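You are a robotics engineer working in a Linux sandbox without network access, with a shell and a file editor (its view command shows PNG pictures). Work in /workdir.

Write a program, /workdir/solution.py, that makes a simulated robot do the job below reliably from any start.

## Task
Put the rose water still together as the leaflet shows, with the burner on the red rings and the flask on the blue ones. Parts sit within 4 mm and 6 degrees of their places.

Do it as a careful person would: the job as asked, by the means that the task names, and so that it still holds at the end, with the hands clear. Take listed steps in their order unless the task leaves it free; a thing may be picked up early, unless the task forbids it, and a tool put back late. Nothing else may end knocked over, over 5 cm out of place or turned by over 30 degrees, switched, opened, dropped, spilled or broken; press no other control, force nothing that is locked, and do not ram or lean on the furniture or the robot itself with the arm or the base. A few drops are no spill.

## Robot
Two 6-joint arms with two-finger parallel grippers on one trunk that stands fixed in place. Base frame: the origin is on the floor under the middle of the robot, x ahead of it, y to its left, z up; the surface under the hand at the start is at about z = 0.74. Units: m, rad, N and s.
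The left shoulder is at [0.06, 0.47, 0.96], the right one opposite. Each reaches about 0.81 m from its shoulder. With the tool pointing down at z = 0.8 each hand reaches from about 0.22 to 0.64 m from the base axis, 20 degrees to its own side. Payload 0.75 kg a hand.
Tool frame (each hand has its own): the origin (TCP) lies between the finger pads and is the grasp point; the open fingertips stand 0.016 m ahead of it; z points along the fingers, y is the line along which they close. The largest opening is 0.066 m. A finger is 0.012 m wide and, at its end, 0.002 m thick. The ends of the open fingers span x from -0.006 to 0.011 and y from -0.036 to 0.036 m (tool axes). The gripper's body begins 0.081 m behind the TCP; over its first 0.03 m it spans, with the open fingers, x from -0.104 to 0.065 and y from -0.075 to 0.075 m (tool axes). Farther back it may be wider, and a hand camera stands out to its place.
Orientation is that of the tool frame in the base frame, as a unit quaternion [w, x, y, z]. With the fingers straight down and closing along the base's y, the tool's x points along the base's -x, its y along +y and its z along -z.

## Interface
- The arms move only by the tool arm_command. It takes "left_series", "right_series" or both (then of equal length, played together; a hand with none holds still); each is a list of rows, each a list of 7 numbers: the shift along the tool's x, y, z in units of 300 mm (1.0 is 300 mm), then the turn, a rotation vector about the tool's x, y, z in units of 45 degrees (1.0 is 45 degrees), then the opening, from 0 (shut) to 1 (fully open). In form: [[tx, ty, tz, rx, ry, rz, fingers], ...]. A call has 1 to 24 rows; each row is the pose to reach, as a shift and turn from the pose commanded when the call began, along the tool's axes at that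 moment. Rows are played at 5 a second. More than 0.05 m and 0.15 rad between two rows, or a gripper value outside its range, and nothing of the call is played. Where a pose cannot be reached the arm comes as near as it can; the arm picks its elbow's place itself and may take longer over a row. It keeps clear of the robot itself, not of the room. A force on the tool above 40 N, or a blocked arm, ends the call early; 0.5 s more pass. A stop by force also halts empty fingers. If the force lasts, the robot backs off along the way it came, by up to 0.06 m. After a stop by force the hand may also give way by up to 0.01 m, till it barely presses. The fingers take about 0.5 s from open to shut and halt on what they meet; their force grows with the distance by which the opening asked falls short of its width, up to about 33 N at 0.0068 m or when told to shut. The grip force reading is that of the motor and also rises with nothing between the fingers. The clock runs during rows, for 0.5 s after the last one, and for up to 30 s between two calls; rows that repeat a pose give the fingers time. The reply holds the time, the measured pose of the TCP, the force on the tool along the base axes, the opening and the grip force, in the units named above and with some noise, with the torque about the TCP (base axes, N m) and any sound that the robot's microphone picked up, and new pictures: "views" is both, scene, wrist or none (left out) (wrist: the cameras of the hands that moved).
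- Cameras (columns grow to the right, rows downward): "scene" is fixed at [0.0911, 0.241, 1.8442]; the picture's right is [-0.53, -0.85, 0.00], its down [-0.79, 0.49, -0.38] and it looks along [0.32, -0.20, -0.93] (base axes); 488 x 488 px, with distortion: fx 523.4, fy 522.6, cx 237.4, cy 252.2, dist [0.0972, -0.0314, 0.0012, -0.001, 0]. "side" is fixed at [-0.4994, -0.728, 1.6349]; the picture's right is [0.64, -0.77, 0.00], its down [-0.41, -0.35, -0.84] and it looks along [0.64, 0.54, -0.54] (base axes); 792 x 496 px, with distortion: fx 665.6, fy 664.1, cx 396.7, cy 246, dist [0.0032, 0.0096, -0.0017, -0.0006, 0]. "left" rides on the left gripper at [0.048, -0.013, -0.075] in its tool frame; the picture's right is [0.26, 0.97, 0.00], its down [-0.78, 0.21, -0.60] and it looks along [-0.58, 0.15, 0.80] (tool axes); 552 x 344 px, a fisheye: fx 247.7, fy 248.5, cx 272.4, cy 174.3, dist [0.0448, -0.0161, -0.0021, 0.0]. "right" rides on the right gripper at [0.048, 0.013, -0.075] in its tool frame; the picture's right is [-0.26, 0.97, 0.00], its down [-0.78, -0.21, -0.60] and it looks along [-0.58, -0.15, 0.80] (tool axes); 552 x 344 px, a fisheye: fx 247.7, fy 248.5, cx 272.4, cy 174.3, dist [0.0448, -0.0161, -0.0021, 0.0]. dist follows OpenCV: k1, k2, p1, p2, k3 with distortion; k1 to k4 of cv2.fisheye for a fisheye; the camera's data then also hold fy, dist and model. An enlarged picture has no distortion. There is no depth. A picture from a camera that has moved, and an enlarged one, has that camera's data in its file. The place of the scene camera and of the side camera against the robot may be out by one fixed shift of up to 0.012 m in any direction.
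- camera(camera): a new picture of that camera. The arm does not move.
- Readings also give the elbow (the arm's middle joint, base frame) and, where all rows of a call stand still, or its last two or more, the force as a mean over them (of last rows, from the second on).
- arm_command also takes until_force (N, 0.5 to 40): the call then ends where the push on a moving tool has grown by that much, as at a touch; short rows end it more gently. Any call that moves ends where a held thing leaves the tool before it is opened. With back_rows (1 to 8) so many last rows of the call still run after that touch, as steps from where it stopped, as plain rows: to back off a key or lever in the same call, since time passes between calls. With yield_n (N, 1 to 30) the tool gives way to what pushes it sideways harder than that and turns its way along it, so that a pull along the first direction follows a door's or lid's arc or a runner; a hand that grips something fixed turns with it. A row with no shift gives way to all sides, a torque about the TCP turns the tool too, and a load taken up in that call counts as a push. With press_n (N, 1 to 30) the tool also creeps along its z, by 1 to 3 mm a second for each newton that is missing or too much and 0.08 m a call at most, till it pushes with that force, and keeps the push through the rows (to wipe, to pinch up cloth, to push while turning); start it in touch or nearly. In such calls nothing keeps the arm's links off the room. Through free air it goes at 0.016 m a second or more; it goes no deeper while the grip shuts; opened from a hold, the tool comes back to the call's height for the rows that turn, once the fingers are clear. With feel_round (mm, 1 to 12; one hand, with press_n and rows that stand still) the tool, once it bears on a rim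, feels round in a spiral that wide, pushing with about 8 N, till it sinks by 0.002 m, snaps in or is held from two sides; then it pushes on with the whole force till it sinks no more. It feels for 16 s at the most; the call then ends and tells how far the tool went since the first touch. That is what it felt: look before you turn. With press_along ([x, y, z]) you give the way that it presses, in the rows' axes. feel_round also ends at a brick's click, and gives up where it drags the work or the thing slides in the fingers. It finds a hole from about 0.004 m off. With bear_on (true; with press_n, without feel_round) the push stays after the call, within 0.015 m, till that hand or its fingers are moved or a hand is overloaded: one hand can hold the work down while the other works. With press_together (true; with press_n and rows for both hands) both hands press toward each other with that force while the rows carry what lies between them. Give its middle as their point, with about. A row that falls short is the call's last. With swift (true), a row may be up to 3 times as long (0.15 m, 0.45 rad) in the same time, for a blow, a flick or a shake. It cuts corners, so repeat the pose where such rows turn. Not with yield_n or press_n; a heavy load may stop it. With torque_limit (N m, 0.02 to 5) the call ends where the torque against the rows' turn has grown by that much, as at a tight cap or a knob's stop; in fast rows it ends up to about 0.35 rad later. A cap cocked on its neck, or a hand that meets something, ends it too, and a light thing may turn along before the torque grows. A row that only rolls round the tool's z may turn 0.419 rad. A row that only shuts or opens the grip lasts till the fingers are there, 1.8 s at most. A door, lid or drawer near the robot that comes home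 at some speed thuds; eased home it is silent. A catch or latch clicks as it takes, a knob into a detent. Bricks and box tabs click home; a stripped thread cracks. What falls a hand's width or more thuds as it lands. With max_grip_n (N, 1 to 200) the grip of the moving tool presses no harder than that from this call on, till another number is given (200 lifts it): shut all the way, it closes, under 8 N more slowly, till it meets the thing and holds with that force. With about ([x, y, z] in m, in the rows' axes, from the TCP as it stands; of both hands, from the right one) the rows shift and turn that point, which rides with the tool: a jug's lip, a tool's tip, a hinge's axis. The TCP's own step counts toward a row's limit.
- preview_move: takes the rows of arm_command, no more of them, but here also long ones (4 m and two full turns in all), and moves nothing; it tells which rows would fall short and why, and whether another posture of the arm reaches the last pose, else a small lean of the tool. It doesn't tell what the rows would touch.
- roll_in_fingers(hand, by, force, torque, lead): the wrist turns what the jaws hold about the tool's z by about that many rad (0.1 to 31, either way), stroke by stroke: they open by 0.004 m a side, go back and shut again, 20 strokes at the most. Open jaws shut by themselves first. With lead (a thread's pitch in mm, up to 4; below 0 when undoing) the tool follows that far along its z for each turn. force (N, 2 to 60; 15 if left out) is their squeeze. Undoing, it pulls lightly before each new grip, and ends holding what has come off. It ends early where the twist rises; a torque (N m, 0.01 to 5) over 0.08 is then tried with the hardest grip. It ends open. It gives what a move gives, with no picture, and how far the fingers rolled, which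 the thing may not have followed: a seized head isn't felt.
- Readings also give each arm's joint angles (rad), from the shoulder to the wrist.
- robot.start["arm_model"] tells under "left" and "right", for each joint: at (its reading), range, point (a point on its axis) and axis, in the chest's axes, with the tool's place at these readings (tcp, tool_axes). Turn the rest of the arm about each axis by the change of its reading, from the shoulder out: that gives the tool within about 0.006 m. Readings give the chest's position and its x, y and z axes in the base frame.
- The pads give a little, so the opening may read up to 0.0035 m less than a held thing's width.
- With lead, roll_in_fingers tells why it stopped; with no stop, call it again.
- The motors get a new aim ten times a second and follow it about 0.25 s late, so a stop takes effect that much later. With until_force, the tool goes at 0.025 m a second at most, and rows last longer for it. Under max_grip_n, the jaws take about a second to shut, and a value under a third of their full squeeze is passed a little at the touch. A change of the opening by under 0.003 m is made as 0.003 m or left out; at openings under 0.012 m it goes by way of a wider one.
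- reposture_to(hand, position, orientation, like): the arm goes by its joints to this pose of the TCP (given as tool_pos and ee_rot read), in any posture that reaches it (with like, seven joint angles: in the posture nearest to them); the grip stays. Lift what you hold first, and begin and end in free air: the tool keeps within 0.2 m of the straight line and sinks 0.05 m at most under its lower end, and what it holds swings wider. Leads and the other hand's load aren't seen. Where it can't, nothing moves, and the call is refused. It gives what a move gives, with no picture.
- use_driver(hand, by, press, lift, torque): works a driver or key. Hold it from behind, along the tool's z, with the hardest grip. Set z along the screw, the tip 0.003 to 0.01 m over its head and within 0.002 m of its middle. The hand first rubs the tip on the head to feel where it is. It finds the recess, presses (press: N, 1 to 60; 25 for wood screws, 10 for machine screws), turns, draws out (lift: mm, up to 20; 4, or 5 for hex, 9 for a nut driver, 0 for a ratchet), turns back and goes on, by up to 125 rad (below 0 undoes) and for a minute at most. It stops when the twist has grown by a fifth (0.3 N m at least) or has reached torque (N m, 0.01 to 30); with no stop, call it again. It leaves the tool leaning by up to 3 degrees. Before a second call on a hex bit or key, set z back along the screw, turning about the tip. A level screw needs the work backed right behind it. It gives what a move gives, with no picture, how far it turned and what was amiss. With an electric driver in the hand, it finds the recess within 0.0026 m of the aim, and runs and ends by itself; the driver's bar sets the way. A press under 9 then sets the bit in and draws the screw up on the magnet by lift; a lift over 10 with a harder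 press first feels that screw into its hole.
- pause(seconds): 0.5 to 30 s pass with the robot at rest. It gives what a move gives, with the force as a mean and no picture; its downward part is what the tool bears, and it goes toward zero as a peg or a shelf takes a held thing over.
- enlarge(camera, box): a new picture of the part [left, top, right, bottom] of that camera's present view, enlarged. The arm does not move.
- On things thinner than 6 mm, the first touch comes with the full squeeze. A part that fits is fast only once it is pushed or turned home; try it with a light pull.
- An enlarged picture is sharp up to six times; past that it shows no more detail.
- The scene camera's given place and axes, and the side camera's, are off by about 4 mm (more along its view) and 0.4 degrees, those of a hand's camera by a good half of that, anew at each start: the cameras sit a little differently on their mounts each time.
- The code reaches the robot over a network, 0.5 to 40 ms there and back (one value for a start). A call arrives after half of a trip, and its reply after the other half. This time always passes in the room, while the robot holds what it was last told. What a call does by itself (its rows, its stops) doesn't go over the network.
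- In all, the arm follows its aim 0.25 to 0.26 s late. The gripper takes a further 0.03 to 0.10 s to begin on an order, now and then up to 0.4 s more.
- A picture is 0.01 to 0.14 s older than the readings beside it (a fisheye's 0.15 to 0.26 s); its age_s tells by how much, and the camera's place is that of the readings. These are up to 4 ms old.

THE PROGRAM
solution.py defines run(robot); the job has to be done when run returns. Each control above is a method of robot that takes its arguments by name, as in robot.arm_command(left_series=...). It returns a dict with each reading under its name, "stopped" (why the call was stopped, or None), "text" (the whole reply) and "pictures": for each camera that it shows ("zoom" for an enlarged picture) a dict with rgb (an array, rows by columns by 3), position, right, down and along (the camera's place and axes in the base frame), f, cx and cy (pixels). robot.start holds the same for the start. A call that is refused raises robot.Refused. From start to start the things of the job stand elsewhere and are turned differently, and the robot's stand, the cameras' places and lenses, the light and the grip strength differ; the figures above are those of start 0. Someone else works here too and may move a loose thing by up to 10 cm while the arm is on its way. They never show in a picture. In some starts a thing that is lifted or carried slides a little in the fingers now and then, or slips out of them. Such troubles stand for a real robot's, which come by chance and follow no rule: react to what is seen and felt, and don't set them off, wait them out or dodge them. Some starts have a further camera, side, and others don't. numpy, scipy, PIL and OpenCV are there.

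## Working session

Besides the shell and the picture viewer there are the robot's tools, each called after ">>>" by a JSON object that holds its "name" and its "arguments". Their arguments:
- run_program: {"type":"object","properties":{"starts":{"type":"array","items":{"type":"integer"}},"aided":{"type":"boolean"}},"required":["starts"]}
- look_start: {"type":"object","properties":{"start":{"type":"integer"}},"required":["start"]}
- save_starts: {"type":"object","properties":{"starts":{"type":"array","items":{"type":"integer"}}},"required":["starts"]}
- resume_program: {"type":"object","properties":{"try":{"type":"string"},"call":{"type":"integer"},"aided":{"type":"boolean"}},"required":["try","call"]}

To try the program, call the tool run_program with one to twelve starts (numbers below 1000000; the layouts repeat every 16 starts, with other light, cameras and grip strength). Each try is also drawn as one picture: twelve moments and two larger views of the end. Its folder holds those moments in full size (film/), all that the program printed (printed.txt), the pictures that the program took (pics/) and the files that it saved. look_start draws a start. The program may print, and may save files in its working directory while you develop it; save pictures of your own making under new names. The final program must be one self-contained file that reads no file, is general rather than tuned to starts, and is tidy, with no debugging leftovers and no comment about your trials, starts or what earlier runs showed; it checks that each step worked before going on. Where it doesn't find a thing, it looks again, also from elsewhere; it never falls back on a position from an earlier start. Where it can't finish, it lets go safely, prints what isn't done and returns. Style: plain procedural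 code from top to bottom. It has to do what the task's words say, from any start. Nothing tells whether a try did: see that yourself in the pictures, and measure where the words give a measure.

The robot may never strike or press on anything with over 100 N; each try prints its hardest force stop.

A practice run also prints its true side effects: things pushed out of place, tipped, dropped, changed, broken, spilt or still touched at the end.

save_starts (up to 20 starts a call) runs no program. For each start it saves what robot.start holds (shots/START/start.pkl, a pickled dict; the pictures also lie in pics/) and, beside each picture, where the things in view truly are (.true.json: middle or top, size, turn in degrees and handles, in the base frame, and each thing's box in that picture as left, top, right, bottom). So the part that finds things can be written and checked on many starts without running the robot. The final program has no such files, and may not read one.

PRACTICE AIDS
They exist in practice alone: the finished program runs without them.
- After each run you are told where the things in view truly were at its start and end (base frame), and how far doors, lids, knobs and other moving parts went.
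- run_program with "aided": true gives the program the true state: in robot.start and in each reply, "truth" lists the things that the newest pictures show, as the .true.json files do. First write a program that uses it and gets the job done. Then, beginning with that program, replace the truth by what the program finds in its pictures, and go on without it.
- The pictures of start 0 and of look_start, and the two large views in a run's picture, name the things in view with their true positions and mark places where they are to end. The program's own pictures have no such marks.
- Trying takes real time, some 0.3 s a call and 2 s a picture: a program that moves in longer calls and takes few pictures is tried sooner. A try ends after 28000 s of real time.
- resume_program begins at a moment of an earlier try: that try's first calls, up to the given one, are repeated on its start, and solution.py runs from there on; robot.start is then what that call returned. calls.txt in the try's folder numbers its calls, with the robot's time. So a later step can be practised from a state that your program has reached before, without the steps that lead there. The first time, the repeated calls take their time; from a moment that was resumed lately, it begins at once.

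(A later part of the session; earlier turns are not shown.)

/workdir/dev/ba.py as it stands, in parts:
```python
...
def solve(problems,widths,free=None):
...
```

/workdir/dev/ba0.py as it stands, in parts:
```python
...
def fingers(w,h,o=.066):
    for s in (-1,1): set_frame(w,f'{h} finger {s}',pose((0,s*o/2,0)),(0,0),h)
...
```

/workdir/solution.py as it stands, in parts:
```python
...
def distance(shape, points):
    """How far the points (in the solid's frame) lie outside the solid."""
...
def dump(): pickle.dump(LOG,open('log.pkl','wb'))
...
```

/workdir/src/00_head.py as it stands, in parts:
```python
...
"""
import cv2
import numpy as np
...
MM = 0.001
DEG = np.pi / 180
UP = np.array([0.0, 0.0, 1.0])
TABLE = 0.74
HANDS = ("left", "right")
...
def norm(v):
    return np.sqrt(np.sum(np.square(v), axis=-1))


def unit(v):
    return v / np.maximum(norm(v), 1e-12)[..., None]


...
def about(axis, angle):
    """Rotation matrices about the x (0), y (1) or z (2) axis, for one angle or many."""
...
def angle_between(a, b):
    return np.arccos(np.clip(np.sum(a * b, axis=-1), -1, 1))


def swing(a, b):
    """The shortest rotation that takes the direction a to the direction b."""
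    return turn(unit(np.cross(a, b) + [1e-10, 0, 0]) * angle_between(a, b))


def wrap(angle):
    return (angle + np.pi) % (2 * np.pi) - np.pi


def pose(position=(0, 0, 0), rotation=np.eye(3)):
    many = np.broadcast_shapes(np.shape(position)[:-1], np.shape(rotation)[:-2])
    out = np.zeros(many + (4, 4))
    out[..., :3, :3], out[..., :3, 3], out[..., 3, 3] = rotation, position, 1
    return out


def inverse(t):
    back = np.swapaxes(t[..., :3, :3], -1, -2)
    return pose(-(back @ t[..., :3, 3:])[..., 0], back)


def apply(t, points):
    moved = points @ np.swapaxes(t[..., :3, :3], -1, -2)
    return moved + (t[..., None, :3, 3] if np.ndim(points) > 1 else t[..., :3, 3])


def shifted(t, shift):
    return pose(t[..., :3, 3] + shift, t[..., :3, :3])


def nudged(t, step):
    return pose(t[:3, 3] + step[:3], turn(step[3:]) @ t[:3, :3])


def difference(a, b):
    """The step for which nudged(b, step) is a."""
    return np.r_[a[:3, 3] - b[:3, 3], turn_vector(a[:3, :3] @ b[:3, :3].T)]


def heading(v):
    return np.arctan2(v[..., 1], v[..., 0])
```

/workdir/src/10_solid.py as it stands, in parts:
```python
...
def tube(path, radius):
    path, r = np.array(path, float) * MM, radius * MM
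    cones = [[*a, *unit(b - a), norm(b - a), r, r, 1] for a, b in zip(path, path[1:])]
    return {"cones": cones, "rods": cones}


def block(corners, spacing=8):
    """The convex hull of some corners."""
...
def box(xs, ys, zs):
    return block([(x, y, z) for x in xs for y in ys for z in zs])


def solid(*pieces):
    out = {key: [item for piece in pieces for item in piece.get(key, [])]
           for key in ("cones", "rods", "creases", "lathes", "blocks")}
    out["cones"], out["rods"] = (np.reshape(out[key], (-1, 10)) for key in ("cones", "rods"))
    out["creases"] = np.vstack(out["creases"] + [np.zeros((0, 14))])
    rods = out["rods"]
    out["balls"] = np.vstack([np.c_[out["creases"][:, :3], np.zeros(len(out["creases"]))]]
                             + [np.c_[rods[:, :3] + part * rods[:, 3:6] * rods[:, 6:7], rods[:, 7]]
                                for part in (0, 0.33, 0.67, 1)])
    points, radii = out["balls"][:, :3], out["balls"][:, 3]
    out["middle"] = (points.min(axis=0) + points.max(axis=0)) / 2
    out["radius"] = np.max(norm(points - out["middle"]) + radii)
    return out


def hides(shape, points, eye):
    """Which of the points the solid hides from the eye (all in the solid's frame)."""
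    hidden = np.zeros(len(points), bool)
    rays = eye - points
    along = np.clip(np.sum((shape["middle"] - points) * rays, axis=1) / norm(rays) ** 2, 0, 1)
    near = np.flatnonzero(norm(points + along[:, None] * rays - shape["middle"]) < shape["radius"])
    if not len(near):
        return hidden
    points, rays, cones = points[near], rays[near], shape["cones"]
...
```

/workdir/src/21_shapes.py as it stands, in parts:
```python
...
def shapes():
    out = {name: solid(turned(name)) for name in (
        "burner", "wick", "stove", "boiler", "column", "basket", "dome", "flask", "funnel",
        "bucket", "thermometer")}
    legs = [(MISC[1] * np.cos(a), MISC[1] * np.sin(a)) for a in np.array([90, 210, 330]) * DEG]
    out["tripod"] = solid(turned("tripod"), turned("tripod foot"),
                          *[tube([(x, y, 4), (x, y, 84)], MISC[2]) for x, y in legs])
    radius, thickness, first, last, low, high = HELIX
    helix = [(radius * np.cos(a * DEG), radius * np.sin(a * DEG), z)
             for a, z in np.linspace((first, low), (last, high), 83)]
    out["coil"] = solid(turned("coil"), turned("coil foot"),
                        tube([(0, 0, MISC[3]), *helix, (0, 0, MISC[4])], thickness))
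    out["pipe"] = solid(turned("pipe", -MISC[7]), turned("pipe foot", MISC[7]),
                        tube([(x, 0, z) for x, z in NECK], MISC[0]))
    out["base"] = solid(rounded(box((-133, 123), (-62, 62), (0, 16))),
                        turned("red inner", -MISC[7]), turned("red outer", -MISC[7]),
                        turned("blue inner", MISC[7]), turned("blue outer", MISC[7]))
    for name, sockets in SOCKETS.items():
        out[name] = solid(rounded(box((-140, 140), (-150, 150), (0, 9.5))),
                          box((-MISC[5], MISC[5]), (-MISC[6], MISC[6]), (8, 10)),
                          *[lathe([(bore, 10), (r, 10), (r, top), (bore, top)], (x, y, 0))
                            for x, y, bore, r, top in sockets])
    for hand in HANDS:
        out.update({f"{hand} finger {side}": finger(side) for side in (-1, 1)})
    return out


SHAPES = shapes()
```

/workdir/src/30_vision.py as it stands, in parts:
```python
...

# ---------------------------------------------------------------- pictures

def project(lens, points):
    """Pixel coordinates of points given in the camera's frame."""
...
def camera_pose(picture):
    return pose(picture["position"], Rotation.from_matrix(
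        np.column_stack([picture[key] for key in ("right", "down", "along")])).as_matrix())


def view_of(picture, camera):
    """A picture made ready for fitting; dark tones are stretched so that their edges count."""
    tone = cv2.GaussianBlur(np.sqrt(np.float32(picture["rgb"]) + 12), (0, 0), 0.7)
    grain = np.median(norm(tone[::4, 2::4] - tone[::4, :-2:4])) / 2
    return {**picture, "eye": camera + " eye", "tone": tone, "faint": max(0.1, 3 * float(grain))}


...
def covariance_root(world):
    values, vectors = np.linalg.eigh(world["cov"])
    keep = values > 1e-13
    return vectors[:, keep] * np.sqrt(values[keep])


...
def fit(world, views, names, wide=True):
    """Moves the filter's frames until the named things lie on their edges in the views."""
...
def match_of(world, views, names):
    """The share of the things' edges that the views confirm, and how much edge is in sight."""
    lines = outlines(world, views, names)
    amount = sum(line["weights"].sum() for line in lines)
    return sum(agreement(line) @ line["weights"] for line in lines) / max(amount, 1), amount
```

```bash
cd /workdir
cp -r src v/src_old
cat > src/25_arm.py <<'E'
# ---------------------------------------------------------------- the arms' geometry
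# Joint angles are kept as six numbers, with the left arm's turned to the right arm's sense.

SHOULDER = {"left": np.array([0.06, 0.47, 0.96]), "right": np.array([0.06, -0.47, 0.96])}
SENSE = {"left": np.array([-1, 1, 1, -1, 1, -1]), "right": np.ones(6)}
UPPER_ARM, UPPER_ARM_BEND, FOREARM, HAND_LENGTH = 0.30585, 0.19595, 0.3, 0.1997
JOINT_AXES = (2, 1, 1, 2, 1, 2)
JOINT_LOW = np.array([-2.2, -0.75, 0.45, -2.8, 0.25, -2.9])
JOINT_HIGH = np.array([2.2, 1.13, 2.75, 2.8, 2.1, 2.9])
WIDEST = 0.066


def link_places(hand):
    """Where each link, and last the tool, sits in the link before it."""
    return [SHOULDER[hand], 0 * UP, about(1, UPPER_ARM_BEND) @ UP * UPPER_ARM, FOREARM * UP,
            0 * UP, 0 * UP, HAND_LENGTH * UP]


def chain(links, turns):
    """The poses of the six links and the tool, after turning the joints."""
    out = [np.eye(4)]
    for j, axis in enumerate(JOINT_AXES):
        out.append(out[-1] @ links[j] @ pose(rotation=about(axis, turns[..., j])))
    return out[1:] + [out[-1] @ links[6]]


def tool_at(hand, q):
    """The tool's pose as the robot itself reckons it."""
    return chain([pose(place) for place in link_places(hand)], q)[6]


def jacobian(links, point):
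    return np.array([np.r_[np.cross(t[:3, axis], point - t[:3, 3]), t[:3, axis]]
                     for t, axis in zip(links, JOINT_AXES)]).T


def joints_for(hand, t):
    """The inverse of tool_at; the arm comes out stretched where a pose is too far."""
    wrist = t[..., :3, 3] - HAND_LENGTH * t[..., :3, 2] - SHOULDER[hand]
    far = np.clip(norm(wrist), 0.05, UPPER_ARM + FOREARM - 1e-5)
    waist = heading(wrist)
    shoulder = (np.arctan2(norm(wrist[..., :2]), wrist[..., 2]) - UPPER_ARM_BEND
                - np.arccos((UPPER_ARM ** 2 + far ** 2 - FOREARM ** 2) / (2 * UPPER_ARM * far)))
    elbow = (np.pi + UPPER_ARM_BEND
             - np.arccos((UPPER_ARM ** 2 + FOREARM ** 2 - far ** 2) / (2 * UPPER_ARM * FOREARM)))
    m = about(1, -shoulder - elbow) @ about(2, -waist) @ t[..., :3, :3]
    return np.stack([waist, shoulder, elbow, np.arctan2(m[..., 1, 2], m[..., 0, 2]),
                     np.arccos(np.clip(m[..., 2, 2], -1, 1)),
                     np.arctan2(m[..., 2, 1], -m[..., 2, 0])], axis=-1)


def hand_balls(opening):
    """Balls (x, y, z, radius in the tool's frame) that fill the fingers and the gripper."""
    balls = []
    for z, low, high, inset, r, count in (
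            (15, -2.5, 9, 0, 1, 4), (11, -4, 10, 0, 1.8, 4), (5, -6, 11, 0, 3, 3),
            (-3, -9, 12, 0.5, 4.7, 3), (-14, -14, 14, 2, 6.2, 3), (-26, -19, 16, 3.5, 8, 3),
            (-40, -24, 20, 5, 10, 3), (-56, -31, 27, 7, 11, 3), (-70, -31, 27, 7, 11, 3)):
        balls += [(x, side * (opening / 2 / MM + inset + r), z, r)
                  for x in np.linspace(low + r, high - r, count) for side in (-1, 1)]
    balls += [(x, y, -92, 21) for x in (-21, 11) for y in (-60, -30, 0, 30, 60)]
    balls += [(x, y, -86, 17) for x in (32, 52) for y in (-13, 13)]
    balls += [(-88, 0, -116, 36), (-50, 0, -120, 24), (-8, 0, -125, 38), (0, 0, -160, 38),
              (0, 0, -200, 45)]
    return np.array(balls) * MM


E
python3 - <<'E'
s=open('/workdir/src/30_vision.py').read()
i=s.index('# ---------------------------------------------------------------- pictures')
open('/workdir/src/30_vision.py','w').write(s[i:].replace('''    values, vectors = np.linalg.eigh(world["cov"])
    keep = values > 1e-13
    return vectors[:, keep] * np.sqrt(values[keep])
''','''    free = np.diag(world["cov"]) > 0
    values, vectors = np.linalg.eigh(world["cov"][free][:, free])
    keep = values > 1e-13
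    return np.eye(len(free))[:, free] @ (vectors[:, keep] * np.sqrt(values[keep]))
'''))
s=open('/workdir/src/10_solid.py').read()
a=s.index('    rods = out["rods"]\n'); b=s.index('def hides')
s=s[:a]+'''    points = [out["creases"][:, :3]]
    for cone in out["cones"][out["cones"][:, 9] > 0]:
        angles = np.linspace(0, 2 * np.pi, int(6 + 700 * cone[7]), endpoint=False)
        ring = about(2, angles)[:, :, 0] @ swing(UP, cone[3:6]).T
        points += [cone[:3] + part * cone[6] * cone[3:6] + ring * np.interp(part, (0, 1), cone[7:9])
                   for part in np.linspace(0, 1, int(cone[6] / (9 * MM)) + 2)]
    points = np.vstack(points)
    out["hull"] = points[ConvexHull(points).vertices]
    out["skin"] = points[np.unique(np.round(points / (9 * MM)), axis=0, return_index=True)[1]]
    out["middle"] = (points.min(axis=0) + points.max(axis=0)) / 2
    out["radius"] = norm(points - out["middle"]).max()
    return out


'''+s[b:]
open('/workdir/src/10_solid.py','w').write(s)
s=open('/workdir/src/21_shapes.py').read()
s=s.replace('''    for hand in HANDS:
''','''    out["leaflet"] = solid(block([(x, y, z) for x in (-210, 210)
                                  for y, z in ((-96, 0), (96, 0), (0, 265))]))
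    for hand in HANDS:
        out[hand] = solid(box((-38, 28), (-75, 75), (-105, -80)), box((-35, 35), (-40, 40), (-235, -105)),
                          box((-117, -38), (-24, 24), (-140, -92)))
        out[f"{hand} link 1"] = solid(box((-30, 85), (-45, 45), (0, 330)))
        out[f"{hand} link 2"] = solid(box((-28, 28), (-42, 42), (0, 320)))
''')
open('/workdir/src/21_shapes.py','w').write(s)
E
cat > src/22_job.py <<'E'
# ---------------------------------------------------------------- the job (millimetres)

# The leaflet's steps: the part, what it sits on, its place there (x, z), how far above that place
# it is clear of everything, and how far above it the tight fit begins.
STEPS = {
    "burner": ("base", -67, 16, 5, 5),
    "wick": ("burner", 0, 22, 12, 12),
    "stove": ("base", -67, 16, 54, 5),
    "boiler": ("stove", 0, 58.5, 8, 8),
    "column": ("boiler", 0, 55.3, 9, 9),
    "basket": ("column", 0, 11.7, 41, 41),
    "dome": ("column", 0, 44.2, 22, 9),
    "flask": ("base", 67, 16, 5, 5),
    "funnel": ("flask", 0, 38, 12, 12),
    "tripod": ("base", 67, 16, 73, 5),
    "bucket": ("tripod", 0, 83.3, 7, 7),
    "coil": ("bucket", 0, -8, 78, 16),
    "pipe": ("dome", 67, 12, 9, 9),
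    "thermometer": ("pipe", -67, 69.5, 16, 16),
}
# How many ways round a part may sit; those not named are round.
WAYS_ROUND = {"tripod": 3, "pipe": 1, "base": 1}

# Where each thing can be held: height on its axis, distance from the axis (0: across the part,
# else by its wall), width, how far the fingertips reach past that place, and a penalty.
GRIPS = {
    "burner": [(15, 0, 48, 6, 0), (32, 0, 20, 3.5, 2)],
    "wick": [(21, 0, 14, 4, 0), (6, 0, 12, 4, 2)],
    "stove": [(56, 40.7, 3, 9, 0), (10, 40.7, 3, 9, 1)],
    "boiler": [(59, 0, 56, 6, 0), (59, 26.8, 3, 6, 3)],
    "column": [(41, 0, 56, 8, 0), (28, 0, 56, 8, 0.5), (44, 26.7, 3, 8, 3)],
    "basket": [(48, 0, 13, 5, 0), (16, 0, 48, 7, 1)],
    "dome": [(52, 0, 17, 6, 0), (17, 0, 59, 6, 3)],
    "flask": [(24, 0, 40, 7, 0), (46, 0, 18, 5, 0.3)],
    "funnel": [(30, 0, 38, 4, 0), (6, 0, 10, 4, 2)],
    "tripod": [(86, 37, 12, 5, 0), (2.5, 40.2, 6, 4, 2)],
    "bucket": [(60, 36, 3, 9, 0)],
    "coil": [(94, 0, 16, 7, 0)],
    "pipe": [(0, 0, 10, 6, 0), (-18, 0, 10, 6, 0.5), (18, 0, 10, 6, 1)],
    "thermometer": [(22, 0, 30, 4.5, 0)],
    "base": [(20.5, 0, 46, 2, 0)],
}
# The pipe is held across the long straight stretch of its tube.
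GRIP_AXES = {"pipe": pose((4 * MM, 0, 69.6 * MM), about(1, 104 * DEG))}


class Trouble(Exception):
    """A step did not go as planned."""


E
cat > src/27_world.py <<'E'
# ---------------------------------------------------------------- what is known of the room
# world["pose"][name] is a frame's pose in world["parent"][name] (None: the robot's base).
# world["cov"] is the joint covariance of all frames, six numbers (shift, turn) for each.
# The arms' links are frames too, so every picture from a hand also calibrates its arm.

LINK_SPREADS = np.array([(8, 3, 2, 3, 3, 14), (0.5, 0, 0, 0, 11, 0), (0, 0, 0.5, 0, 11, 0),
                         (0, 0, 0.5, 0, 0, 38), (0, 0, 0, 0, 38, 0), (0, 0, 0.5, 2, 2, 38),
                         (0.7, 0.7, 0.7, 3.5, 3.5, 3.5)]) / 1000


def set_frame(world, name, t, spread=(0, 0), parent=None):
    """Enters a frame anew; spread is (shift, turn), or six standard deviations."""
    if name not in world["slot"]:
        world["slot"][name] = len(world["cov"]) + np.arange(6)
        world["cov"] = np.pad(world["cov"], (0, 6))
    slot = world["slot"][name]
    world["pose"][name], world["parent"][name] = t, parent
    world["cov"][slot, :] = world["cov"][:, slot] = 0
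    loosen(world, name, spread)


def loosen(world, name, spread, pivot=None):
    """Allows that a frame has shifted, and turned about a pivot (a thing: about its middle)."""
    t, ways = world["pose"][name], np.diag(np.repeat(spread, 6 // len(spread)).astype(float))
    if name in STEPS and not len(SHAPES[name]["rods"]):
        ways[3:, 3:] -= np.outer(ways[3:, 3:] @ t[:3, 2], t[:3, 2])
    if name in STEPS:
        pivot = apply(t, SHAPES[name]["middle"]) if pivot is None else pivot
        ways[3:, :3] = np.cross(ways[3:, 3:], t[:3, 3] - pivot)
    world["cov"][np.ix_(world["slot"][name], world["slot"][name])] += ways.T @ ways


def lineage(world, name):
    return [name] + lineage(world, world["parent"][name]) if name else []


def where(world, name):
    return where(world, world["parent"][name]) @ world["pose"][name] if name else np.eye(4)


def middle(world, name):
    return apply(where(world, name), SHAPES[name]["middle"])


def attach(world, name, parent, spread):
    set_frame(world, name, inverse(where(world, parent)) @ where(world, name), spread, parent)


def snapshot(world):
    return {key: world[key].copy() for key in ("pose", "parent", "slot", "cov")}


def things(world, *without):
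    """The names of what is known to stand on the table."""
    return [name for name in world["pose"] if name in SHAPES and name not in without
            and not lineage(world, name)[-1].startswith(HANDS)]


def held_by(world, hand):
    return next((name for name in STEPS if world["parent"].get(name) == hand), None)


def other(hand):
    return HANDS[hand == "left"]


def link_names(hand):
    return [f"{hand} link {j}" for j in range(6)] + [hand]


def arm_at(world, hand, q):
    """Where the links and the tool truly are at these joint readings."""
    return chain([world["pose"][name] for name in link_names(hand)], q - world[hand]["q"])


def reach(world, hand, t):
    """The joint readings at which the tool truly is at these poses."""
    back = SHOULDER[hand] - world["pose"][f"{hand} link 0"][:3, 3]
    q = goal = joints_for(hand, shifted(t, back))
    for _ in range(3):
        q = q + wrap(goal - joints_for(hand, shifted(arm_at(world, hand, q)[6], back)))
    return np.where(goal[..., 2:3] > JOINT_LOW[2] - 0.1, q, goal)


def leeway(q):
    """How far (rad) the joints stay inside their easy range."""
    return np.minimum(q - JOINT_LOW, JOINT_HIGH - q).min(axis=-1)


def read_joints(reply, hand):
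    """The joint readings, sharpened by the tool's position, which has more digits."""
    q = np.delete(reply[f"{hand}_joint angles"], 2) * SENSE[hand]
    links = chain([pose(place) for place in link_places(hand)], q)
    rates = jacobian(links, links[6][:3, 3])[:3]
    miss = reply[f"{hand}_tool_pos"] - links[6][:3, 3]
    return q + np.linalg.solve(rates.T @ rates + 0.04 * np.eye(6), rates.T @ miss)


def take_reading(world, hand, reply):
    """Turns the arm's frames to a reply's readings; what was local to the old posture fades."""
    arm, q = world[hand], read_joints(reply, hand)
    for name, axis, change in zip(link_names(hand), JOINT_AXES, q - arm["q"]):
        world["pose"][name] = world["pose"][name] @ pose(rotation=about(axis, change))
    kept, slot, home = np.exp(-norm(q - arm["q"])), world["slot"][hand], pose(HAND_LENGTH * UP)
    world["pose"][hand] = nudged(home, kept * difference(world["pose"][hand], home))
    world["cov"][slot, :] *= kept
    world["cov"][:, slot] *= kept
    loosen(world, hand, LINK_SPREADS[6] * np.sqrt(1 - kept ** 2))
    arm["q"], arm["width"] = q, reply[f"{hand}_gripper_width"]
    for side in (-1, 1):
        set_frame(world, f"{hand} finger {side}", pose((0, side * arm["width"] / 2, 0)), parent=hand)


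def new_world(start):
    """The robot and its cameras; each hand's camera is placed by the fingers that it sees."""
    world = {"pose": {}, "parent": {}, "slot": {}, "cov": np.zeros((0, 0)),
             "lenses": start["pictures"]}
    set_frame(world, "scene eye", camera_pose(start["pictures"]["scene"]), (8 * MM, 0.35 * DEG))
    for hand in HANDS:
        q, names = read_joints(start, hand), link_names(hand)
        world[hand] = {"q": np.zeros(6), "aim": q, "opening": WIDEST, "bias": np.zeros((2, 6))}
        for name, place, spread, parent in zip(names, link_places(hand), LINK_SPREADS, [None] + names):
            set_frame(world, name, pose(place), spread, parent)
        take_reading(world, hand, start)
        mount = inverse(where(world, hand)) @ camera_pose(start["pictures"][hand])
        set_frame(world, hand + " eye", mount, (2 * MM, 0.15 * DEG), hand)
        fit(world, [view_of(start["pictures"][hand], hand)], [hand + " finger -1", hand + " finger 1"])
        loosen(world, hand + " eye", (0.3 * MM, 0))
    return world


E
cat > src/35_space.py <<'E'
# ---------------------------------------------------------------- free space

SIDEWAYS, ELBOW_SIDEWAYS = 0.615, 0.52
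STAND_FRONT, STAND_TOP = 0.19, 0.85


def clearance(world, points, radii, names, most=0.025):
    """The least gap, up to most, between each set of balls and the named things."""
    radii = np.broadcast_to(radii, points.shape[:-1])
    gaps = np.full(radii.shape, most)
    for name in names:
        corners = apply(where(world, name), SHAPES[name]["hull"])
        outside = np.maximum(corners.min(axis=0) - points, points - corners.max(axis=0))
        near = np.maximum(np.maximum(outside[..., 0], outside[..., 1]), outside[..., 2]) - radii < gaps
        if near.any():
            local = apply(inverse(where(world, name)), points[near])
            gaps[near] = np.minimum(gaps[near], distance(SHAPES[name], local) - radii[near])
    return gaps.min(axis=-1)


def room_gap(points, radii):
    """The least gap between each set of balls and the table, the robot's stand or the sides."""
    x, y, z = np.moveaxis(points, -1, 0)
    gaps = [z - TABLE, np.maximum(x - STAND_FRONT, z - STAND_TOP), SIDEWAYS - y]
    return np.min(np.min(gaps, axis=0) - radii, axis=-1)


def arm_gap(world, hand, q, opening, names, load=None):
    """For each posture, the least gap between the arm with its load and the room."""
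    links, balls = arm_at(world, hand, q), hand_balls(opening)
    if load:
        skin = apply(world["pose"][load], SHAPES[load]["skin"])
        balls = np.vstack([balls, np.c_[skin, np.zeros(len(skin))]])
    forearm = apply(links[2], np.outer([0.15, 0.2, 0.25], UP))
    points = np.concatenate([apply(links[6], balls[:, :3]), forearm], axis=-2)
    radii = np.r_[balls[:, 3], [0.045] * 3]
    return np.min([clearance(world, points, radii, names), room_gap(points, radii),
                   ELBOW_SIDEWAYS + 0.012 - links[2][..., 1, 3]], axis=0)


def straight(world, hand, start, goal):
    """Joint angles along the tool's straight way from the posture start to the pose goal."""
    first = arm_at(world, hand, start)[6]
    step = difference(goal, first)
    parts = np.linspace(0, 1, int(norm(step[:3]) / 0.012) + 2)[1:]
    return np.vstack([start, reach(world, hand, np.array([nudged(first, p * step) for p in parts]))])


def route(world, hand, goal, opening):
    """Joint angles along a short clear way to a posture: out, across and in."""
    load = held_by(world, hand)
    names = things(world) + [other(hand), f"{other(hand)} link 2"]
    names += [f"{other(hand)} finger {side}" for side in (-1, 1)]
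    legs = []
    for q in (world[hand]["q"], goal):
        tool = arm_at(world, hand, q)[6]
        inward = unit((SHOULDER[hand] - tool[:3, 3]) * [1, 1, 0])
        legs.append([])
        for rise in (0, 0.03, 0.06, 0.1, 0.14, 0.19, 0.25, 0.31):
            for back in (0, 0.04, 0.12):
                way = straight(world, hand, q, shifted(tool, rise * UP + back * inward))
                if leeway(way).min() >= min(0, leeway(q)) - 0.02:
                    gaps = arm_gap(world, hand, way, opening, names, load)
                    legs[-1].append((way, gaps))
    for margin in (0.018, 0.008):
        outs, ins = ([way for way, gaps in found if gaps[-1] > margin
                      and gaps.min() > min(margin / 2, gaps[0] - 2 * MM)] for found in legs)
        ends = [[arm_at(world, hand, way[[0, -1]])[6][:, :3, 3] for way in ways] for ways in (outs, ins)]
        lengths = {(i, j): norm(a[1] - a[0]) + norm(b[1] - a[1]) + norm(b[1] - b[0])
                   for i, a in enumerate(ends[0]) for j, b in enumerate(ends[1])}
        for i, j in sorted(lengths, key=lengths.get):
            a, b = outs[i][-1], ins[j][-1]
            across = np.linspace(a, b, int(norm((b - a) * [6, 6, 4, 2, 2, 1]) / 0.2) + 2)
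            if all(arm_gap(world, hand, across[k::4], opening, names, load).min(initial=1) > margin
                   for k in (2, 0, 1, 3)):
                return np.vstack([outs[i], across, ins[j][::-1]])
    raise Trouble(f"the {hand} hand finds no clear way")


E
cat > src/40_motion.py <<'E'
# ---------------------------------------------------------------- moving the arms

def play(robot, world, hand, aims):
    """Sends the arm through these commanded joint angles, one row for each."""
    arm = world[hand]
    tools = [tool_at(hand, arm["aim"])]
    for goal in tool_at(hand, aims):
        first, step = tools[-1], difference(goal, tools[-1])
        count = int(max(norm(step[:3]) / 0.048, norm(step[3:]) / 0.14)) + 1
        tools += [nudged(first, step * (k + 1) / count) for k in range(count)]
    while len(tools) > 1:
        steps = np.array([difference(inverse(tools[0]) @ t, np.eye(4)) for t in tools[1:25]])
        steps = steps[np.maximum.accumulate(norm(steps[:, 3:])) < 2.5]
        rows = np.c_[steps[:, :3] / 0.3, steps[:, 3:] / (45 * DEG),
                     np.full(len(steps), arm["opening"] / WIDEST)]
        reply = robot.arm_command(**{f"{hand}_series": rows.tolist()})
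        take_reading(world, hand, reply)
        if reply["stopped"] or "out of reach" in reply["text"]:
            arm["aim"] = arm["q"]
            raise Trouble(reply["stopped"] or f"the {hand} hand fell short")
        tools = tools[len(steps):]
    arm["aim"] = aims[-1]


def lead(world, hand, q, sense):
    """How far commands must run ahead of joints that turn in this sense, for weight and friction."""
    links = arm_at(world, hand, q)
    out = norm((links[3][..., :2, 3] + links[6][..., :2, 3]) / 2 - SHOULDER[hand][:2])[..., None]
    sag = np.array([0, 0, 6, 0, 2, 0]) + out * [0, 48, 0, 0, 0, 0]
    friction = np.array([2.3, 6.5, 9, 2.5, 4.5, 4]) + out * [0, 26, 0, 0, 0, 0]
    return (sense * friction - sag) / 1000 + np.where(sense > 0, *world[hand]["bias"])


def follow(robot, world, hand, way, pace):
    """Leads the joints along a way, easing in and out; pace is the longest row (m)."""
    arm, tools = world[hand], tool_at(hand, way)
    steps = np.array([difference(b, a) for a, b in zip(tools, tools[1:])])
    marks = np.r_[0, np.cumsum(np.maximum(norm(steps[:, :3]), 0.3 * norm(steps[:, 3:])) + 1e-9)]
    count = np.arange(int(marks[-1] / pace) + 4)
    speeds = np.minimum(1, np.minimum(0.35 * (count + 1), 0.15 * 2.0 ** count[::-1]))
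    times = np.r_[0, np.cumsum(speeds)] / speeds.sum() * marks[-1]
    q = np.column_stack([np.interp(times, marks, column) for column in way.T])
    sense = np.sign(np.diff(q, axis=0))[np.r_[0, count]]
    leads, present, span = lead(world, hand, q, sense), arm["aim"] - arm["q"], np.ptp(q, axis=0)
    stuck = (span < 0.004) & (sense * (present - leads) > 0)
    play(robot, world, hand, q + np.where(stuck | (span < 0.0005), present, leads))
    moved = (span > 0.008) & (sense[-1] == sense[-3])
    arm["bias"][(sense[-1] < 0).astype(int), range(6)] += 0.4 * moved * np.clip(
        q[-1] - arm["q"], -0.008, 0.008)


def glide(robot, world, hand, goal, pace=0.012):
    way = straight(world, hand, world[hand]["q"], goal)
    if leeway(way[1:]).min() < -0.1:
        raise Trouble(f"the {hand} hand cannot reach")
    follow(robot, world, hand, way, pace)


def travel(robot, world, hand, goal, opening=None):
    """Goes round whatever is in the way to a pose, and sets the fingers before it arrives."""
    arm, q = world[hand], reach(world, hand, goal)
    opening = arm["opening"] if opening is None else opening
    if leeway(q) < -0.1:
        raise Trouble(f"the {hand} hand cannot reach")
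    if np.abs(q - arm["q"]).max() > 0.03:
        follow(robot, world, hand, route(world, hand, q, max(opening, arm["width"])), 0.035)
    if opening != arm["opening"]:
        set_fingers(robot, world, hand, opening)


def settle(robot, world, hand, goal, point, tolerance, tries=6):
    """Nudges the joints until a point of the tool's frame is where the pose goal puts it."""
    weights = 1 / np.array([tolerance[0], tolerance[0], tolerance[1], 0.015, 0.015, 0.015])
    for _ in range(tries):
        q = world[hand]["q"]
        links = arm_at(world, hand, q)
        miss = difference(goal @ pose(point), links[6] @ pose(point)) * weights
        if max(norm(miss[:2]), abs(miss[2]), norm(miss[3:])) < 1:
            return
        rates = jacobian(links, apply(links[6], point)) * weights[:, None]
        step = np.linalg.solve(rates.T @ rates + np.eye(6) / 0.02 ** 2, rates.T @ miss)
        follow(robot, world, hand, np.array([q, q + step]), 0.012)


def set_fingers(robot, world, hand, opening):
    world[hand]["opening"] = min(opening, WIDEST)
    play(robot, world, hand, np.tile(world[hand]["aim"], (2, 1)))


def pointing(position, azimuth, tilt):
    """A tool pose whose fingers lean from straight down toward an azimuth."""
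    return pose(position, about(2, azimuth) @ about(1, np.pi - tilt))


def backed(tool, way):
    return tool @ pose(-way * UP)


def park(robot, world, hand):
    """Takes a hand out of the scene camera's view, and gives it an exactly known command."""
    side = np.sign(SHOULDER[hand][1])
    goal = pointing((0.04, 0.2 * side, 0.98), -95 * DEG * side, 0)
    if things(world):
        travel(robot, world, hand, arm_at(world, hand, joints_for(hand, goal))[6], WIDEST)
    world[hand]["aim"] = joints_for(hand, goal)
    take_reading(world, hand, robot.reposture_to(
        hand=hand, position=goal[:3, 3].tolist(),
        orientation=np.roll(Rotation.from_matrix(goal[:3, :3]).as_quat(), 1).tolist(),
        like=np.insert(world[hand]["aim"] * SENSE[hand], 2, 0).tolist()))


E
cat > src/45_look.py <<'E'
# ---------------------------------------------------------------- looking

GOOD_MATCH = 0.42


def close_up(robot, world, camera, point, radius):
    """A list with the enlarged view of a ball in the room; empty if the camera cannot see it."""
    lens = world["lenses"][camera]
    local = apply(inverse(where(world, camera + " eye")), point)
    centre, size = project(lens, local), np.array(lens["rgb"].shape[1::-1])
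    half = int(np.clip(lens["f"] * radius / norm(local), 36, size.min() / 2))
    if local[2] < 0.02 or np.any(np.abs(centre - size / 2) > size / 2 + half / 2):
        return []
    x, y = (int(value) for value in np.clip(centre, half, size - half))
    reply = robot.enlarge(camera=camera, box=[x - half, y - half, x + half, y + half])
    return [view_of(reply["pictures"]["zoom"], camera)]


def look_around(robot, world, hand):
    """Calibrates an arm by all that its camera sees, where the hand's pose is in doubt."""
    views = [view_of(robot.camera(camera=hand)["pictures"][hand], hand)]
    eye = where(world, hand + " eye")[:3, 3]
    names = [name for name in things(world, "leaflet") if norm(middle(world, name) - eye) < 0.6]
    trial = snapshot(world)
    fit(trial, views, names)
    names = [name for name in names if match_of(trial, views, [name])[0] > GOOD_MATCH]
    if len(names) > 1:
        fit(world, views, names)


def confirm(world, views, name, spreads, beside=(), pivot=None):
    """Fits a thing, allowing it ever wider spreads; leaves all as it was if it is not seen."""
    best, score = None, GOOD_MATCH
    for spread in spreads:
        trial = snapshot(world)
        loosen(trial, name, spread, pivot)
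        fit(trial, views, [name, *beside])
        match = match_of(trial, views, [name])[0]
        if match > score:
            best, score = trial, match + 0.05
        if match > 0.65:
            break
    if best:
        world.update(best)
    return bool(best)


def neighbours(world, name, count=3):
    """The nearest things, which help to place a camera."""
    skin = apply(where(world, name), SHAPES[name]["skin"])
    gaps = {thing: clearance(world, skin, 0, [thing], 0.1) for thing in things(world, name, "leaflet")}
    return [thing for thing in sorted(gaps, key=gaps.get)[:count] if gaps[thing] < 0.1]


def sight(robot, world, name, cameras, spreads, pivot=None):
    """Takes close views of a thing and fits it, together with its neighbours."""
    point, radius = middle(world, name) - 0.01 * UP, SHAPES[name]["radius"] + 0.025
    views = [view for camera in cameras for view in close_up(robot, world, camera, point, radius)]
    beside = neighbours(world, name)
    for thing in beside:
        loosen(world, thing, (0.5 * MM, 0.5 * MM, 0.2 * MM, 0.004, 0.004, 0.004) if thing in STEPS
               else (0.2 * MM, 0.2 * MM, 0, 0, 0, 0.001))
    return confirm(world, views, name, spreads, beside, pivot)


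def watch(robot, world, hand):
    """Has the idle hand look at the base from its own side."""
    place = np.array([0.34, 0.37 * np.sign(SHOULDER[hand][1]), 1.0])
    if norm(where(world, hand)[:3, 3] - place) > 0.04:
        travel(robot, world, hand, pointing(place, heading(middle(world, "base") - place), 33 * DEG),
               WIDEST)
        look_around(robot, world, hand)


E
cat > src/60_plan.py <<'E'
# ---------------------------------------------------------------- choosing a grip

STANDOFF = 0.04
LIFT = 0.03


def opening_for(width):
    return min(WIDEST, width + 0.014)


@functools.cache
def grips_of(name):
    """All ways to hold a thing: tool poses in its frame, with the facts about each."""
    found = []
    spins = np.arange(24) * 15 * DEG
    for kind, (height, radius, width, depth, penalty) in enumerate(GRIPS[name]):
        pad = np.array([3, 0, 16 - depth]) * MM
        shut, wide = (hand_balls(w) for w in ((width + (6 if radius else 3)) * MM, opening_for(width * MM)))
        balls = np.vstack([shut] + [wide - [0, 0, way, -MM] for way in (0, 0.01, 0.025)])
        for step in range(-24, 24):
            tools = (GRIP_AXES.get(name, np.eye(4)) @ pose(rotation=about(2, spins))
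                     @ pose((0, radius * MM, height * MM), about(1, np.pi - step * 7.5 * DEG)) @ pose(-pad))
            sides = [tools] + [tools @ pose((0, -2 * radius * MM, 0))] * bool(radius)
            for side, tools in enumerate(sides):
                points = apply(tools, balls[:, :3])
                gaps = distance(SHAPES[name], points.reshape(-1, 3)).reshape(len(spins), -1) - balls[:, 3]
                for i in np.flatnonzero(gaps.min(axis=1) > -0.3 * MM):
                    family = ((2 * kind + side) * 48 + step + 24) * 24 + i % (24 // WAYS_ROUND.get(name, 24))
                    found.append((tools[i], pad, width * MM, penalty, family))
    return dict(zip(("tool", "pad", "width", "penalty", "family"), map(np.array, zip(*found))))


def awkwardness(world, hand, tools, opening, names, rise):
    """A cost for working at each tool pose, from where the hand backs off or rises; inf: no way."""
    q = reach(world, hand, np.stack([tools, backed(tools, STANDOFF / 2), backed(tools, STANDOFF),
                                     shifted(tools, rise * UP)]))
    room, gap = leeway(q).min(axis=0), np.full(len(tools), 0.025)
    for postures in q:
        fine = (room > 0) & (gap > MM)
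        if fine.any():
            gap[fine] = np.minimum(gap[fine], arm_gap(world, hand, postures[fine], opening, names))
    lean = angle_between(-tools[:, 2, :3], np.array([np.sin(12 * DEG), 0, np.cos(12 * DEG)]))
    cost = (0.15 / (np.abs(room) + 0.04) + 0.006 / (np.abs(gap) + MM) + 2 * lean ** 2
            + 0.25 * np.abs(q[0, :, 3]) + 0.1 * np.abs(q[0, :, 5]))
    return np.where((room > 0) & (gap > MM), cost, np.inf)


def grip_costs(world, hand, name, t, rise):
    """The cost of each of a thing's grips, were the thing at the pose t."""
    grips = grips_of(name)
    costs = grips["penalty"] / 2
    for width in np.unique(grips["width"]):
        some = grips["width"] == width
        costs[some] += awkwardness(world, hand, t @ grips["tool"][some], opening_for(width),
                                   things(world, name), rise)
    return costs


def by_family(name, costs):
    """For each grip, the least cost among those that differ from it only by the part's symmetry."""
    families = grips_of(name)["family"]
    least = np.full(families.max() + 1, np.inf)
    np.minimum.at(least, families, costs)
    return least[families]


def place_of(name):
    """Where a part belongs, in the frame of the base."""
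    if name == "base":
        return np.zeros(3)
    host, x, z = STEPS[name][:3]
    return place_of(host) + np.array([x, 0, z]) * MM


def seat_of(world, name):
    """The pose in which a part sits on what is there now, drawn a little toward its true place."""
    host, x, z = STEPS[name][:3]
    base = where(world, "base")
    if name == "pipe":
        tall = apply(where(world, "dome"), PROFILE_TOP["dome"] * UP)
        low = apply(where(world, "coil"), PROFILE_TOP["coil"] * UP)
        height = where(world, "dome")[2, 3] + z * MM
        return pose([*(tall + low)[:2] / 2, height], about(2, heading(low - tall)))
    tight = STEPS[name][4] * MM * UP
    point = apply(where(world, host), np.array([x, 0, z]) * MM + tight) - tight
    pull = (apply(base, place_of(name)) - point) * [1, 1, 0]
    return pose(point + unit(pull) * min(norm(pull), 0.4 * MM), about(2, heading(base[:3, 0])))


PROFILE_TOP = {name: SHAPES[name]["hull"][:, 2].max() for name in STEPS}


def plan_move(world, name):
    """The hand and the grip for taking a part to its seat."""
    best = (np.inf,)
    for hand in HANDS:
        here = grip_costs(world, hand, name, where(world, name), LIFT)
        if np.isfinite(here).any():
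            there = grip_costs(world, hand, name, seat_of(world, name), STEPS[name][3] * MM + 0.015)
            costs = here + by_family(name, there)
            best = min(best, (costs.min(), hand, costs.argmin()))
    if not np.isfinite(best[0]):
        raise Trouble(f"there is no way to take the {name}")
    return best[1], {key: column[best[2]] for key, column in grips_of(name).items()}


E
cat > src/70_work.py <<'E'
# ---------------------------------------------------------------- picking and placing

AT_REST = [(0.7 * MM, 0.6 * DEG), (4 * MM, 6 * DEG)]
IN_HAND = [np.array([1, 0.3, 1, 10, 25, 10]) / 1000, np.array([4, 0.7, 4, 50, 150, 50]) / 1000]


def check_hold(robot, world, hand, name, grip, cameras):
    """Measures how a part sits in the fingers."""
    if world[hand]["width"] < grip["width"] / 2 - 3 * MM:
        raise Trouble(f"the {name} is not in the fingers")
    if not sight(robot, world, name, cameras, IN_HAND, grip["pad"]):
        raise Trouble(f"the {name} is not seen in the fingers")


def grasp(robot, world, hand, name, grip):
    """Comes up to a thing, looks where it now is, and shuts the fingers on it."""
    travel(robot, world, hand, backed(where(world, name) @ grip["tool"], STANDOFF),
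           opening_for(grip["width"]))
    look_around(robot, world, hand)
    for way in (0.02, 0):
        if not sight(robot, world, name, [hand], AT_REST):
            raise Trouble(f"the {name} is no longer where it was")
        goal = backed(where(world, name) @ grip["tool"], way)
        glide(robot, world, hand, goal)
        settle(robot, world, hand, goal, grip["pad"], (1.5 * MM, 3 * MM) if way else (MM, MM))
    set_fingers(robot, world, hand, grip["width"] + 3 * MM)
    set_fingers(robot, world, hand, 0)
    if abs(world[hand]["width"] - grip["width"]) > 7 * MM:
        raise Trouble(f"the fingers did not shut on the {name}")


def pick(robot, world, hand, name, grip):
    grasp(robot, world, hand, name, grip)
    attach(world, name, hand, (MM, 1.5 * DEG))
    glide(robot, world, hand, shifted(where(world, hand), LIFT * UP), 0.008)
    check_hold(robot, world, hand, name, grip, [hand])


def best_spin(world, hand, name, goal, rise):
    """The turn about its own axis with which the held part is most easily set down at goal."""
    count = WAYS_ROUND.get(name, 48)
    spins = pose(rotation=about(2, np.arange(count) * 2 * np.pi / count))
    costs = awkwardness(world, hand, goal @ spins @ inverse(world["pose"][name]),
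                        opening_for(world[hand]["width"]), things(world), rise)
    if not np.isfinite(costs.min()):
        raise Trouble(f"the {name} cannot be set down as it is held")
    return spins[costs.argmin()]


def let_go(robot, world, hand, name):
    width = world[hand]["width"]
    attach(world, name, None, (MM, 1.5 * DEG))
    set_fingers(robot, world, hand, width + 5 * MM)
    set_fingers(robot, world, hand, opening_for(width + MM))
    glide(robot, world, hand, backed(where(world, hand), STANDOFF), 0.008)


def insert(robot, world, hand, name, grip):
    """Lines the held part up over its seat and lowers it until it rests there."""
    clear, tight = np.array(STEPS[name][3:]) * MM
    spin = best_spin(world, hand, name, seat_of(world, name), clear + 0.012)

    def tool_for(height):
        return shifted(seat_of(world, name), height * UP) @ spin @ inverse(world["pose"][name])

    def height_now():
        return where(world, name)[2, 3] - seat_of(world, name)[2, 3]

    def line_up(height, tolerance):
        settle(robot, world, hand, tool_for(height), world["pose"][name][:3, 3], (tolerance, 2 * MM))

    travel(robot, world, hand, tool_for(clear + 0.015))
    check_hold(robot, world, hand, name, grip, HANDS)
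    for height in np.arange(clear + 0.005, tight + 0.012, -0.02):
        glide(robot, world, hand, tool_for(height))
        line_up(height, 2 * MM)
    for _ in range(4):
        glide(robot, world, hand, tool_for(tight + 4 * MM))
        check_hold(robot, world, hand, name, grip, HANDS)
        line_up(tight + 3 * MM, 0.6 * MM)
        for height in [*np.arange(tight - 5 * MM, 2 * MM, -0.012), -MM]:
            glide(robot, world, hand, tool_for(height), 0.004)
            if height_now() > max(height, 0) + 3.5 * MM:
                break
        check_hold(robot, world, hand, name, grip, HANDS)
        if height_now() < 2.5 * MM:
            return
    raise Trouble(f"the {name} does not go in")


def misplacement(world, name):
    """How far (m, rad) a part is from its place on the base."""
    t = inverse(where(world, "base")) @ where(world, name)
    shift = apply(t, SHAPES[name]["middle"]) - SHAPES[name]["middle"] - place_of(name)
    return shift, angle_between(t[:3, 2], UP)


def mount(robot, world, name):
    hand, grip = plan_move(world, name)
    watch(robot, world, other(hand))
    pick(robot, world, hand, name, grip)
    insert(robot, world, hand, name, grip)
    let_go(robot, world, hand, name)
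    if not sight(robot, world, name, HANDS, AT_REST):
        raise Trouble(f"the {name} is not seen in its seat")


E
cat > dev/hooks.py <<'E'
# ---- dev hooks
import pickle,time,sys,traceback,os
np.set_printoptions(precision=1,suppress=True,linewidth=200)
NM={'still base':'base','spirit burner':'burner','wick holder':'wick','stove ring':'stove','copper boiler':'boiler','brass column':'column','petal basket':'basket','onion dome':'dome','blue flask':'flask','small funnel':'funnel','tripod':'tripod','cooling bucket':'bucket','cooling coil':'coil','swan neck pipe':'pipe','thermometer':'thermometer','still leaflet':'leaflet'}
DEV={'n':0,'pic':0,'truth':{},'t':0,'depth':0,'t0':time.time()}
def log(*a):
    with open('log.txt','a') as f: print('%d p%d'%(DEV['n'],DEV['pic']),*a,file=f)
def keep(kind,world,**kw):
    with open('snap.pkl','ab') as f: pickle.dump({'kind':kind,'n':DEV['n'],'pic':DEV['pic'],'world':{k:v for k,v in world.items() if k!='lenses'},'truth':DEV['truth'],**kw},f)
class Spy:
    def __init__(s,r): s.r=r; s.start=r.start; s.Refused=r.Refused; s.see(r.start)
    def see(s,r):
        for t in r.get('truth') or []: DEV['truth'][NM.get(t['name'],t['name'])]=t
        for p in r.get('pictures',{}).values(): p['pic']=DEV['pic']
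    def __getattr__(s,k):
        def f(**kw):
            r=getattr(s.r,k)(**kw); DEV['n']+=1; DEV['pic']+=bool(r.get('pictures')); s.see(r)
            if 'left_force' in r: DEV['last']=r
            ex=[l for l in r['text'].split('\n') if not l.startswith(('left_','right_','time','chest','left joints','right joints','stops so','picture'))]
            if ex and k not in('enlarge','camera'): log('TEXT',ex)
            return r
        return f
def wrapf(name,after=None,before=None):
    g=globals(); f=g[name]
    def w(*a,**k):
        b=before(*a,**k) if before else None
        r=f(*a,**k)
        if after: after(r,b,*a,**k)
        return r
    g[name]=w
def _cb(world,views,name,spreads,beside=(),pivot=None):
    keep('confirm',world,views=[{k:x for k,x in v.items() if k not in('rgb','tone','maps')} for v in views],name=name,spreads=spreads,beside=beside,pivot=pivot)
    return world['pose'][name]@pose(SHAPES[name]['middle']),[where(world,h) for h in HANDS]
def _ca(r,b,world,views,name,spreads,beside=(),pivot=None):
    d=difference(world['pose'][name]@pose(SHAPES[name]['middle']),b[0])
    log('  see' if r else '  NOTSEEN',name,' '.join('%s%.2f/%d'%(v['eye'][0],*match_of(world,[v],[name])) for v in views),'d',d[:3]*1e3,d[3:]/DEG,'hands %.1f %.1f'%tuple(norm(where(world,h)[:3,3]-t[:3,3])*1e3 for h,t in zip(HANDS,b[1])),
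        ('off %s %.1f'%((where(world,name)[:3,3]-seat_of(world,name)[:3,3])*1e3,angle_between(where(world,name)[:3,2],UP)/DEG) if len(views)>1 and name in STEPS else ''))
wrapf('confirm',_ca,_cb)
wrapf('look_around',lambda r,b,robot,world,h:log('  around',h,difference(where(world,h),b)*1e3),lambda robot,world,h:where(world,h))
wrapf('settle',lambda r,b,robot,world,h,goal,point,tol,**k:log('  settle',DEV['n']-b[0],b[1],'->',(apply(where(world,h),point)-apply(goal,point))*1e3),lambda robot,world,h,goal,point,tol,**k:(DEV['n'],(apply(where(world,h),point)-apply(goal,point))*1e3))
wrapf('glide',lambda r,b,robot,world,h,goal,*a:log('   glide',(where(world,h)[:3,3]-goal[:3,3])*1e3,'F',DEV['last'][h+'_force']))
wrapf('grasp',lambda r,b,robot,world,h,name,grip:log('  width %.1f of %.0f'%(world[h]['width']*1e3,grip['width']*1e3),DEV['last'][h+'_grip_force']),lambda robot,world,h,name,grip:log('GRASP',name,h,'tilt %.0f'%(angle_between(-grip['tool'][:3,2],UP)/DEG*np.sign(-grip['tool'][2,0])),'w',grip['width'],'q',reach(world,h,where(world,name)@grip['tool'])))
wrapf('mount',lambda r,b,robot,world,name:log('DONE',name,misplacement(world,name)[0]*1e3,'%.1f'%(misplacement(world,name)[1]/DEG),{k:DEV['truth'].get(name,{}).get(k) for k in('centre','tilt','foot_top_z')},'real %d cpu %d'%(time.time()-DEV['t0'],time.process_time())),lambda robot,world,name:keep('mount',world,name=name))
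E
cat > dev/aided.py <<'E'
def run(robot):
    robot=Spy(robot); world=new_world(robot.start)
    for h in HANDS: park(robot,world,h)
    robot.camera(camera='scene')
    for p in ([.7,0,.85],[.45,.35,.75],[.45,-.3,.75]): close_up(robot,world,'scene',np.array(p),.15)
    for k,t in DEV['truth'].items():
        if k in SHAPES:
            R=about(2,t['yaw']*DEG); p=t['centre']-R@SHAPES[k]['middle']
            if not t['tilt']: p[2]=t['foot_top_z'][0]
            set_frame(world,k,pose(p,R),(.001,.001,.0003+.0002*t['tilt']+.002*(k=='pipe'),.002+t['tilt']*DEG,.002+t['tilt']*DEG,.01))
    for k in ['base']+list(STEPS): sight(robot,world,k,['scene'],AT_REST)
    try:
        for h in HANDS: watch(robot,world,h)
        for name in STEPS: mount(robot,world,name)
    except Trouble as e: log('TROUBLE',e); print(e); keep('end',world)
E
sed -i 's/^import cv2$/import functools\n\nimport cv2/' src/00_head.py
cat src/*.py dev/hooks.py dev/aided.py > solution.py; cat > dev/t13.py <<'E'
from vz import *
for n in GRIPS:
    t=time.time(); g=grips_of(n); st=(g['family']//24)%48-24; k=g['family']//(24*48)
    print(n,len(SHAPES[n]['skin']),len(st),{int(x):(float(st[(k==x)&(abs(st)<14)].min(initial=0)*7.5),float(st[(k==x)&(abs(st)<14)].max(initial=0)*7.5),len(set(st[k==x]))) for x in set(k)},'%.1f'%(time.time()-t))
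E
python3 dev/t13.py
```

```text
burner 96 1464 {0: (-97.5, 97.5, 48), 2: (-75.0, 37.5, 13)} 0.2
wick 30 720 {0: (-75.0, 37.5, 16), 2: (0.0, 0.0, 14)} 0.2
stove 280 1152 {0: (-30.0, 45.0, 13), 1: (-30.0, 45.0, 13), 2: (0.0, 7.5, 11), 3: (0.0, 7.5, 11)} 0.2
boiler 332 1224 {0: (-90.0, 97.5, 27), 2: (-37.5, 45.0, 12), 3: (-37.5, 45.0, 12)} 0.4
column 165 2736 {0: (-97.5, 97.5, 48), 2: (-97.5, 97.5, 48), 4: (-22.5, 37.5, 9), 5: (-22.5, 37.5, 9)} 0.3
basket 105 1848 {0: (-97.5, 97.5, 29), 2: (-97.5, 97.5, 48)} 0.2
dome 138 1872 {0: (-97.5, 97.5, 30), 2: (-97.5, 97.5, 48)} 0.2
flask 76 1848 {0: (-97.5, 97.5, 48), 2: (-97.5, 97.5, 29)} 0.2
funnel 58 1512 {0: (-97.5, 97.5, 48), 2: (0.0, 0.0, 15)} 0.2
tripod 259 1476 {0: (-45.0, 52.5, 15), 1: (-45.0, 52.5, 15), 2: (0.0, 60.0, 17), 3: (0.0, 60.0, 17)} 0.6
bucket 280 432 {0: (-22.5, 37.5, 9), 1: (-22.5, 37.5, 9)} 0.2
coil 211 682 {0: (-97.5, 97.5, 30)} 0.5
pipe 120 2144 {0: (-97.5, 97.5, 48), 2: (-97.5, 97.5, 43), 4: (-97.5, 97.5, 40)} 0.5
thermometer 35 1152 {0: (-97.5, 97.5, 48)} 0.1
base 318 72 {0: (-22.5, 15.0, 6)} 0.2
```

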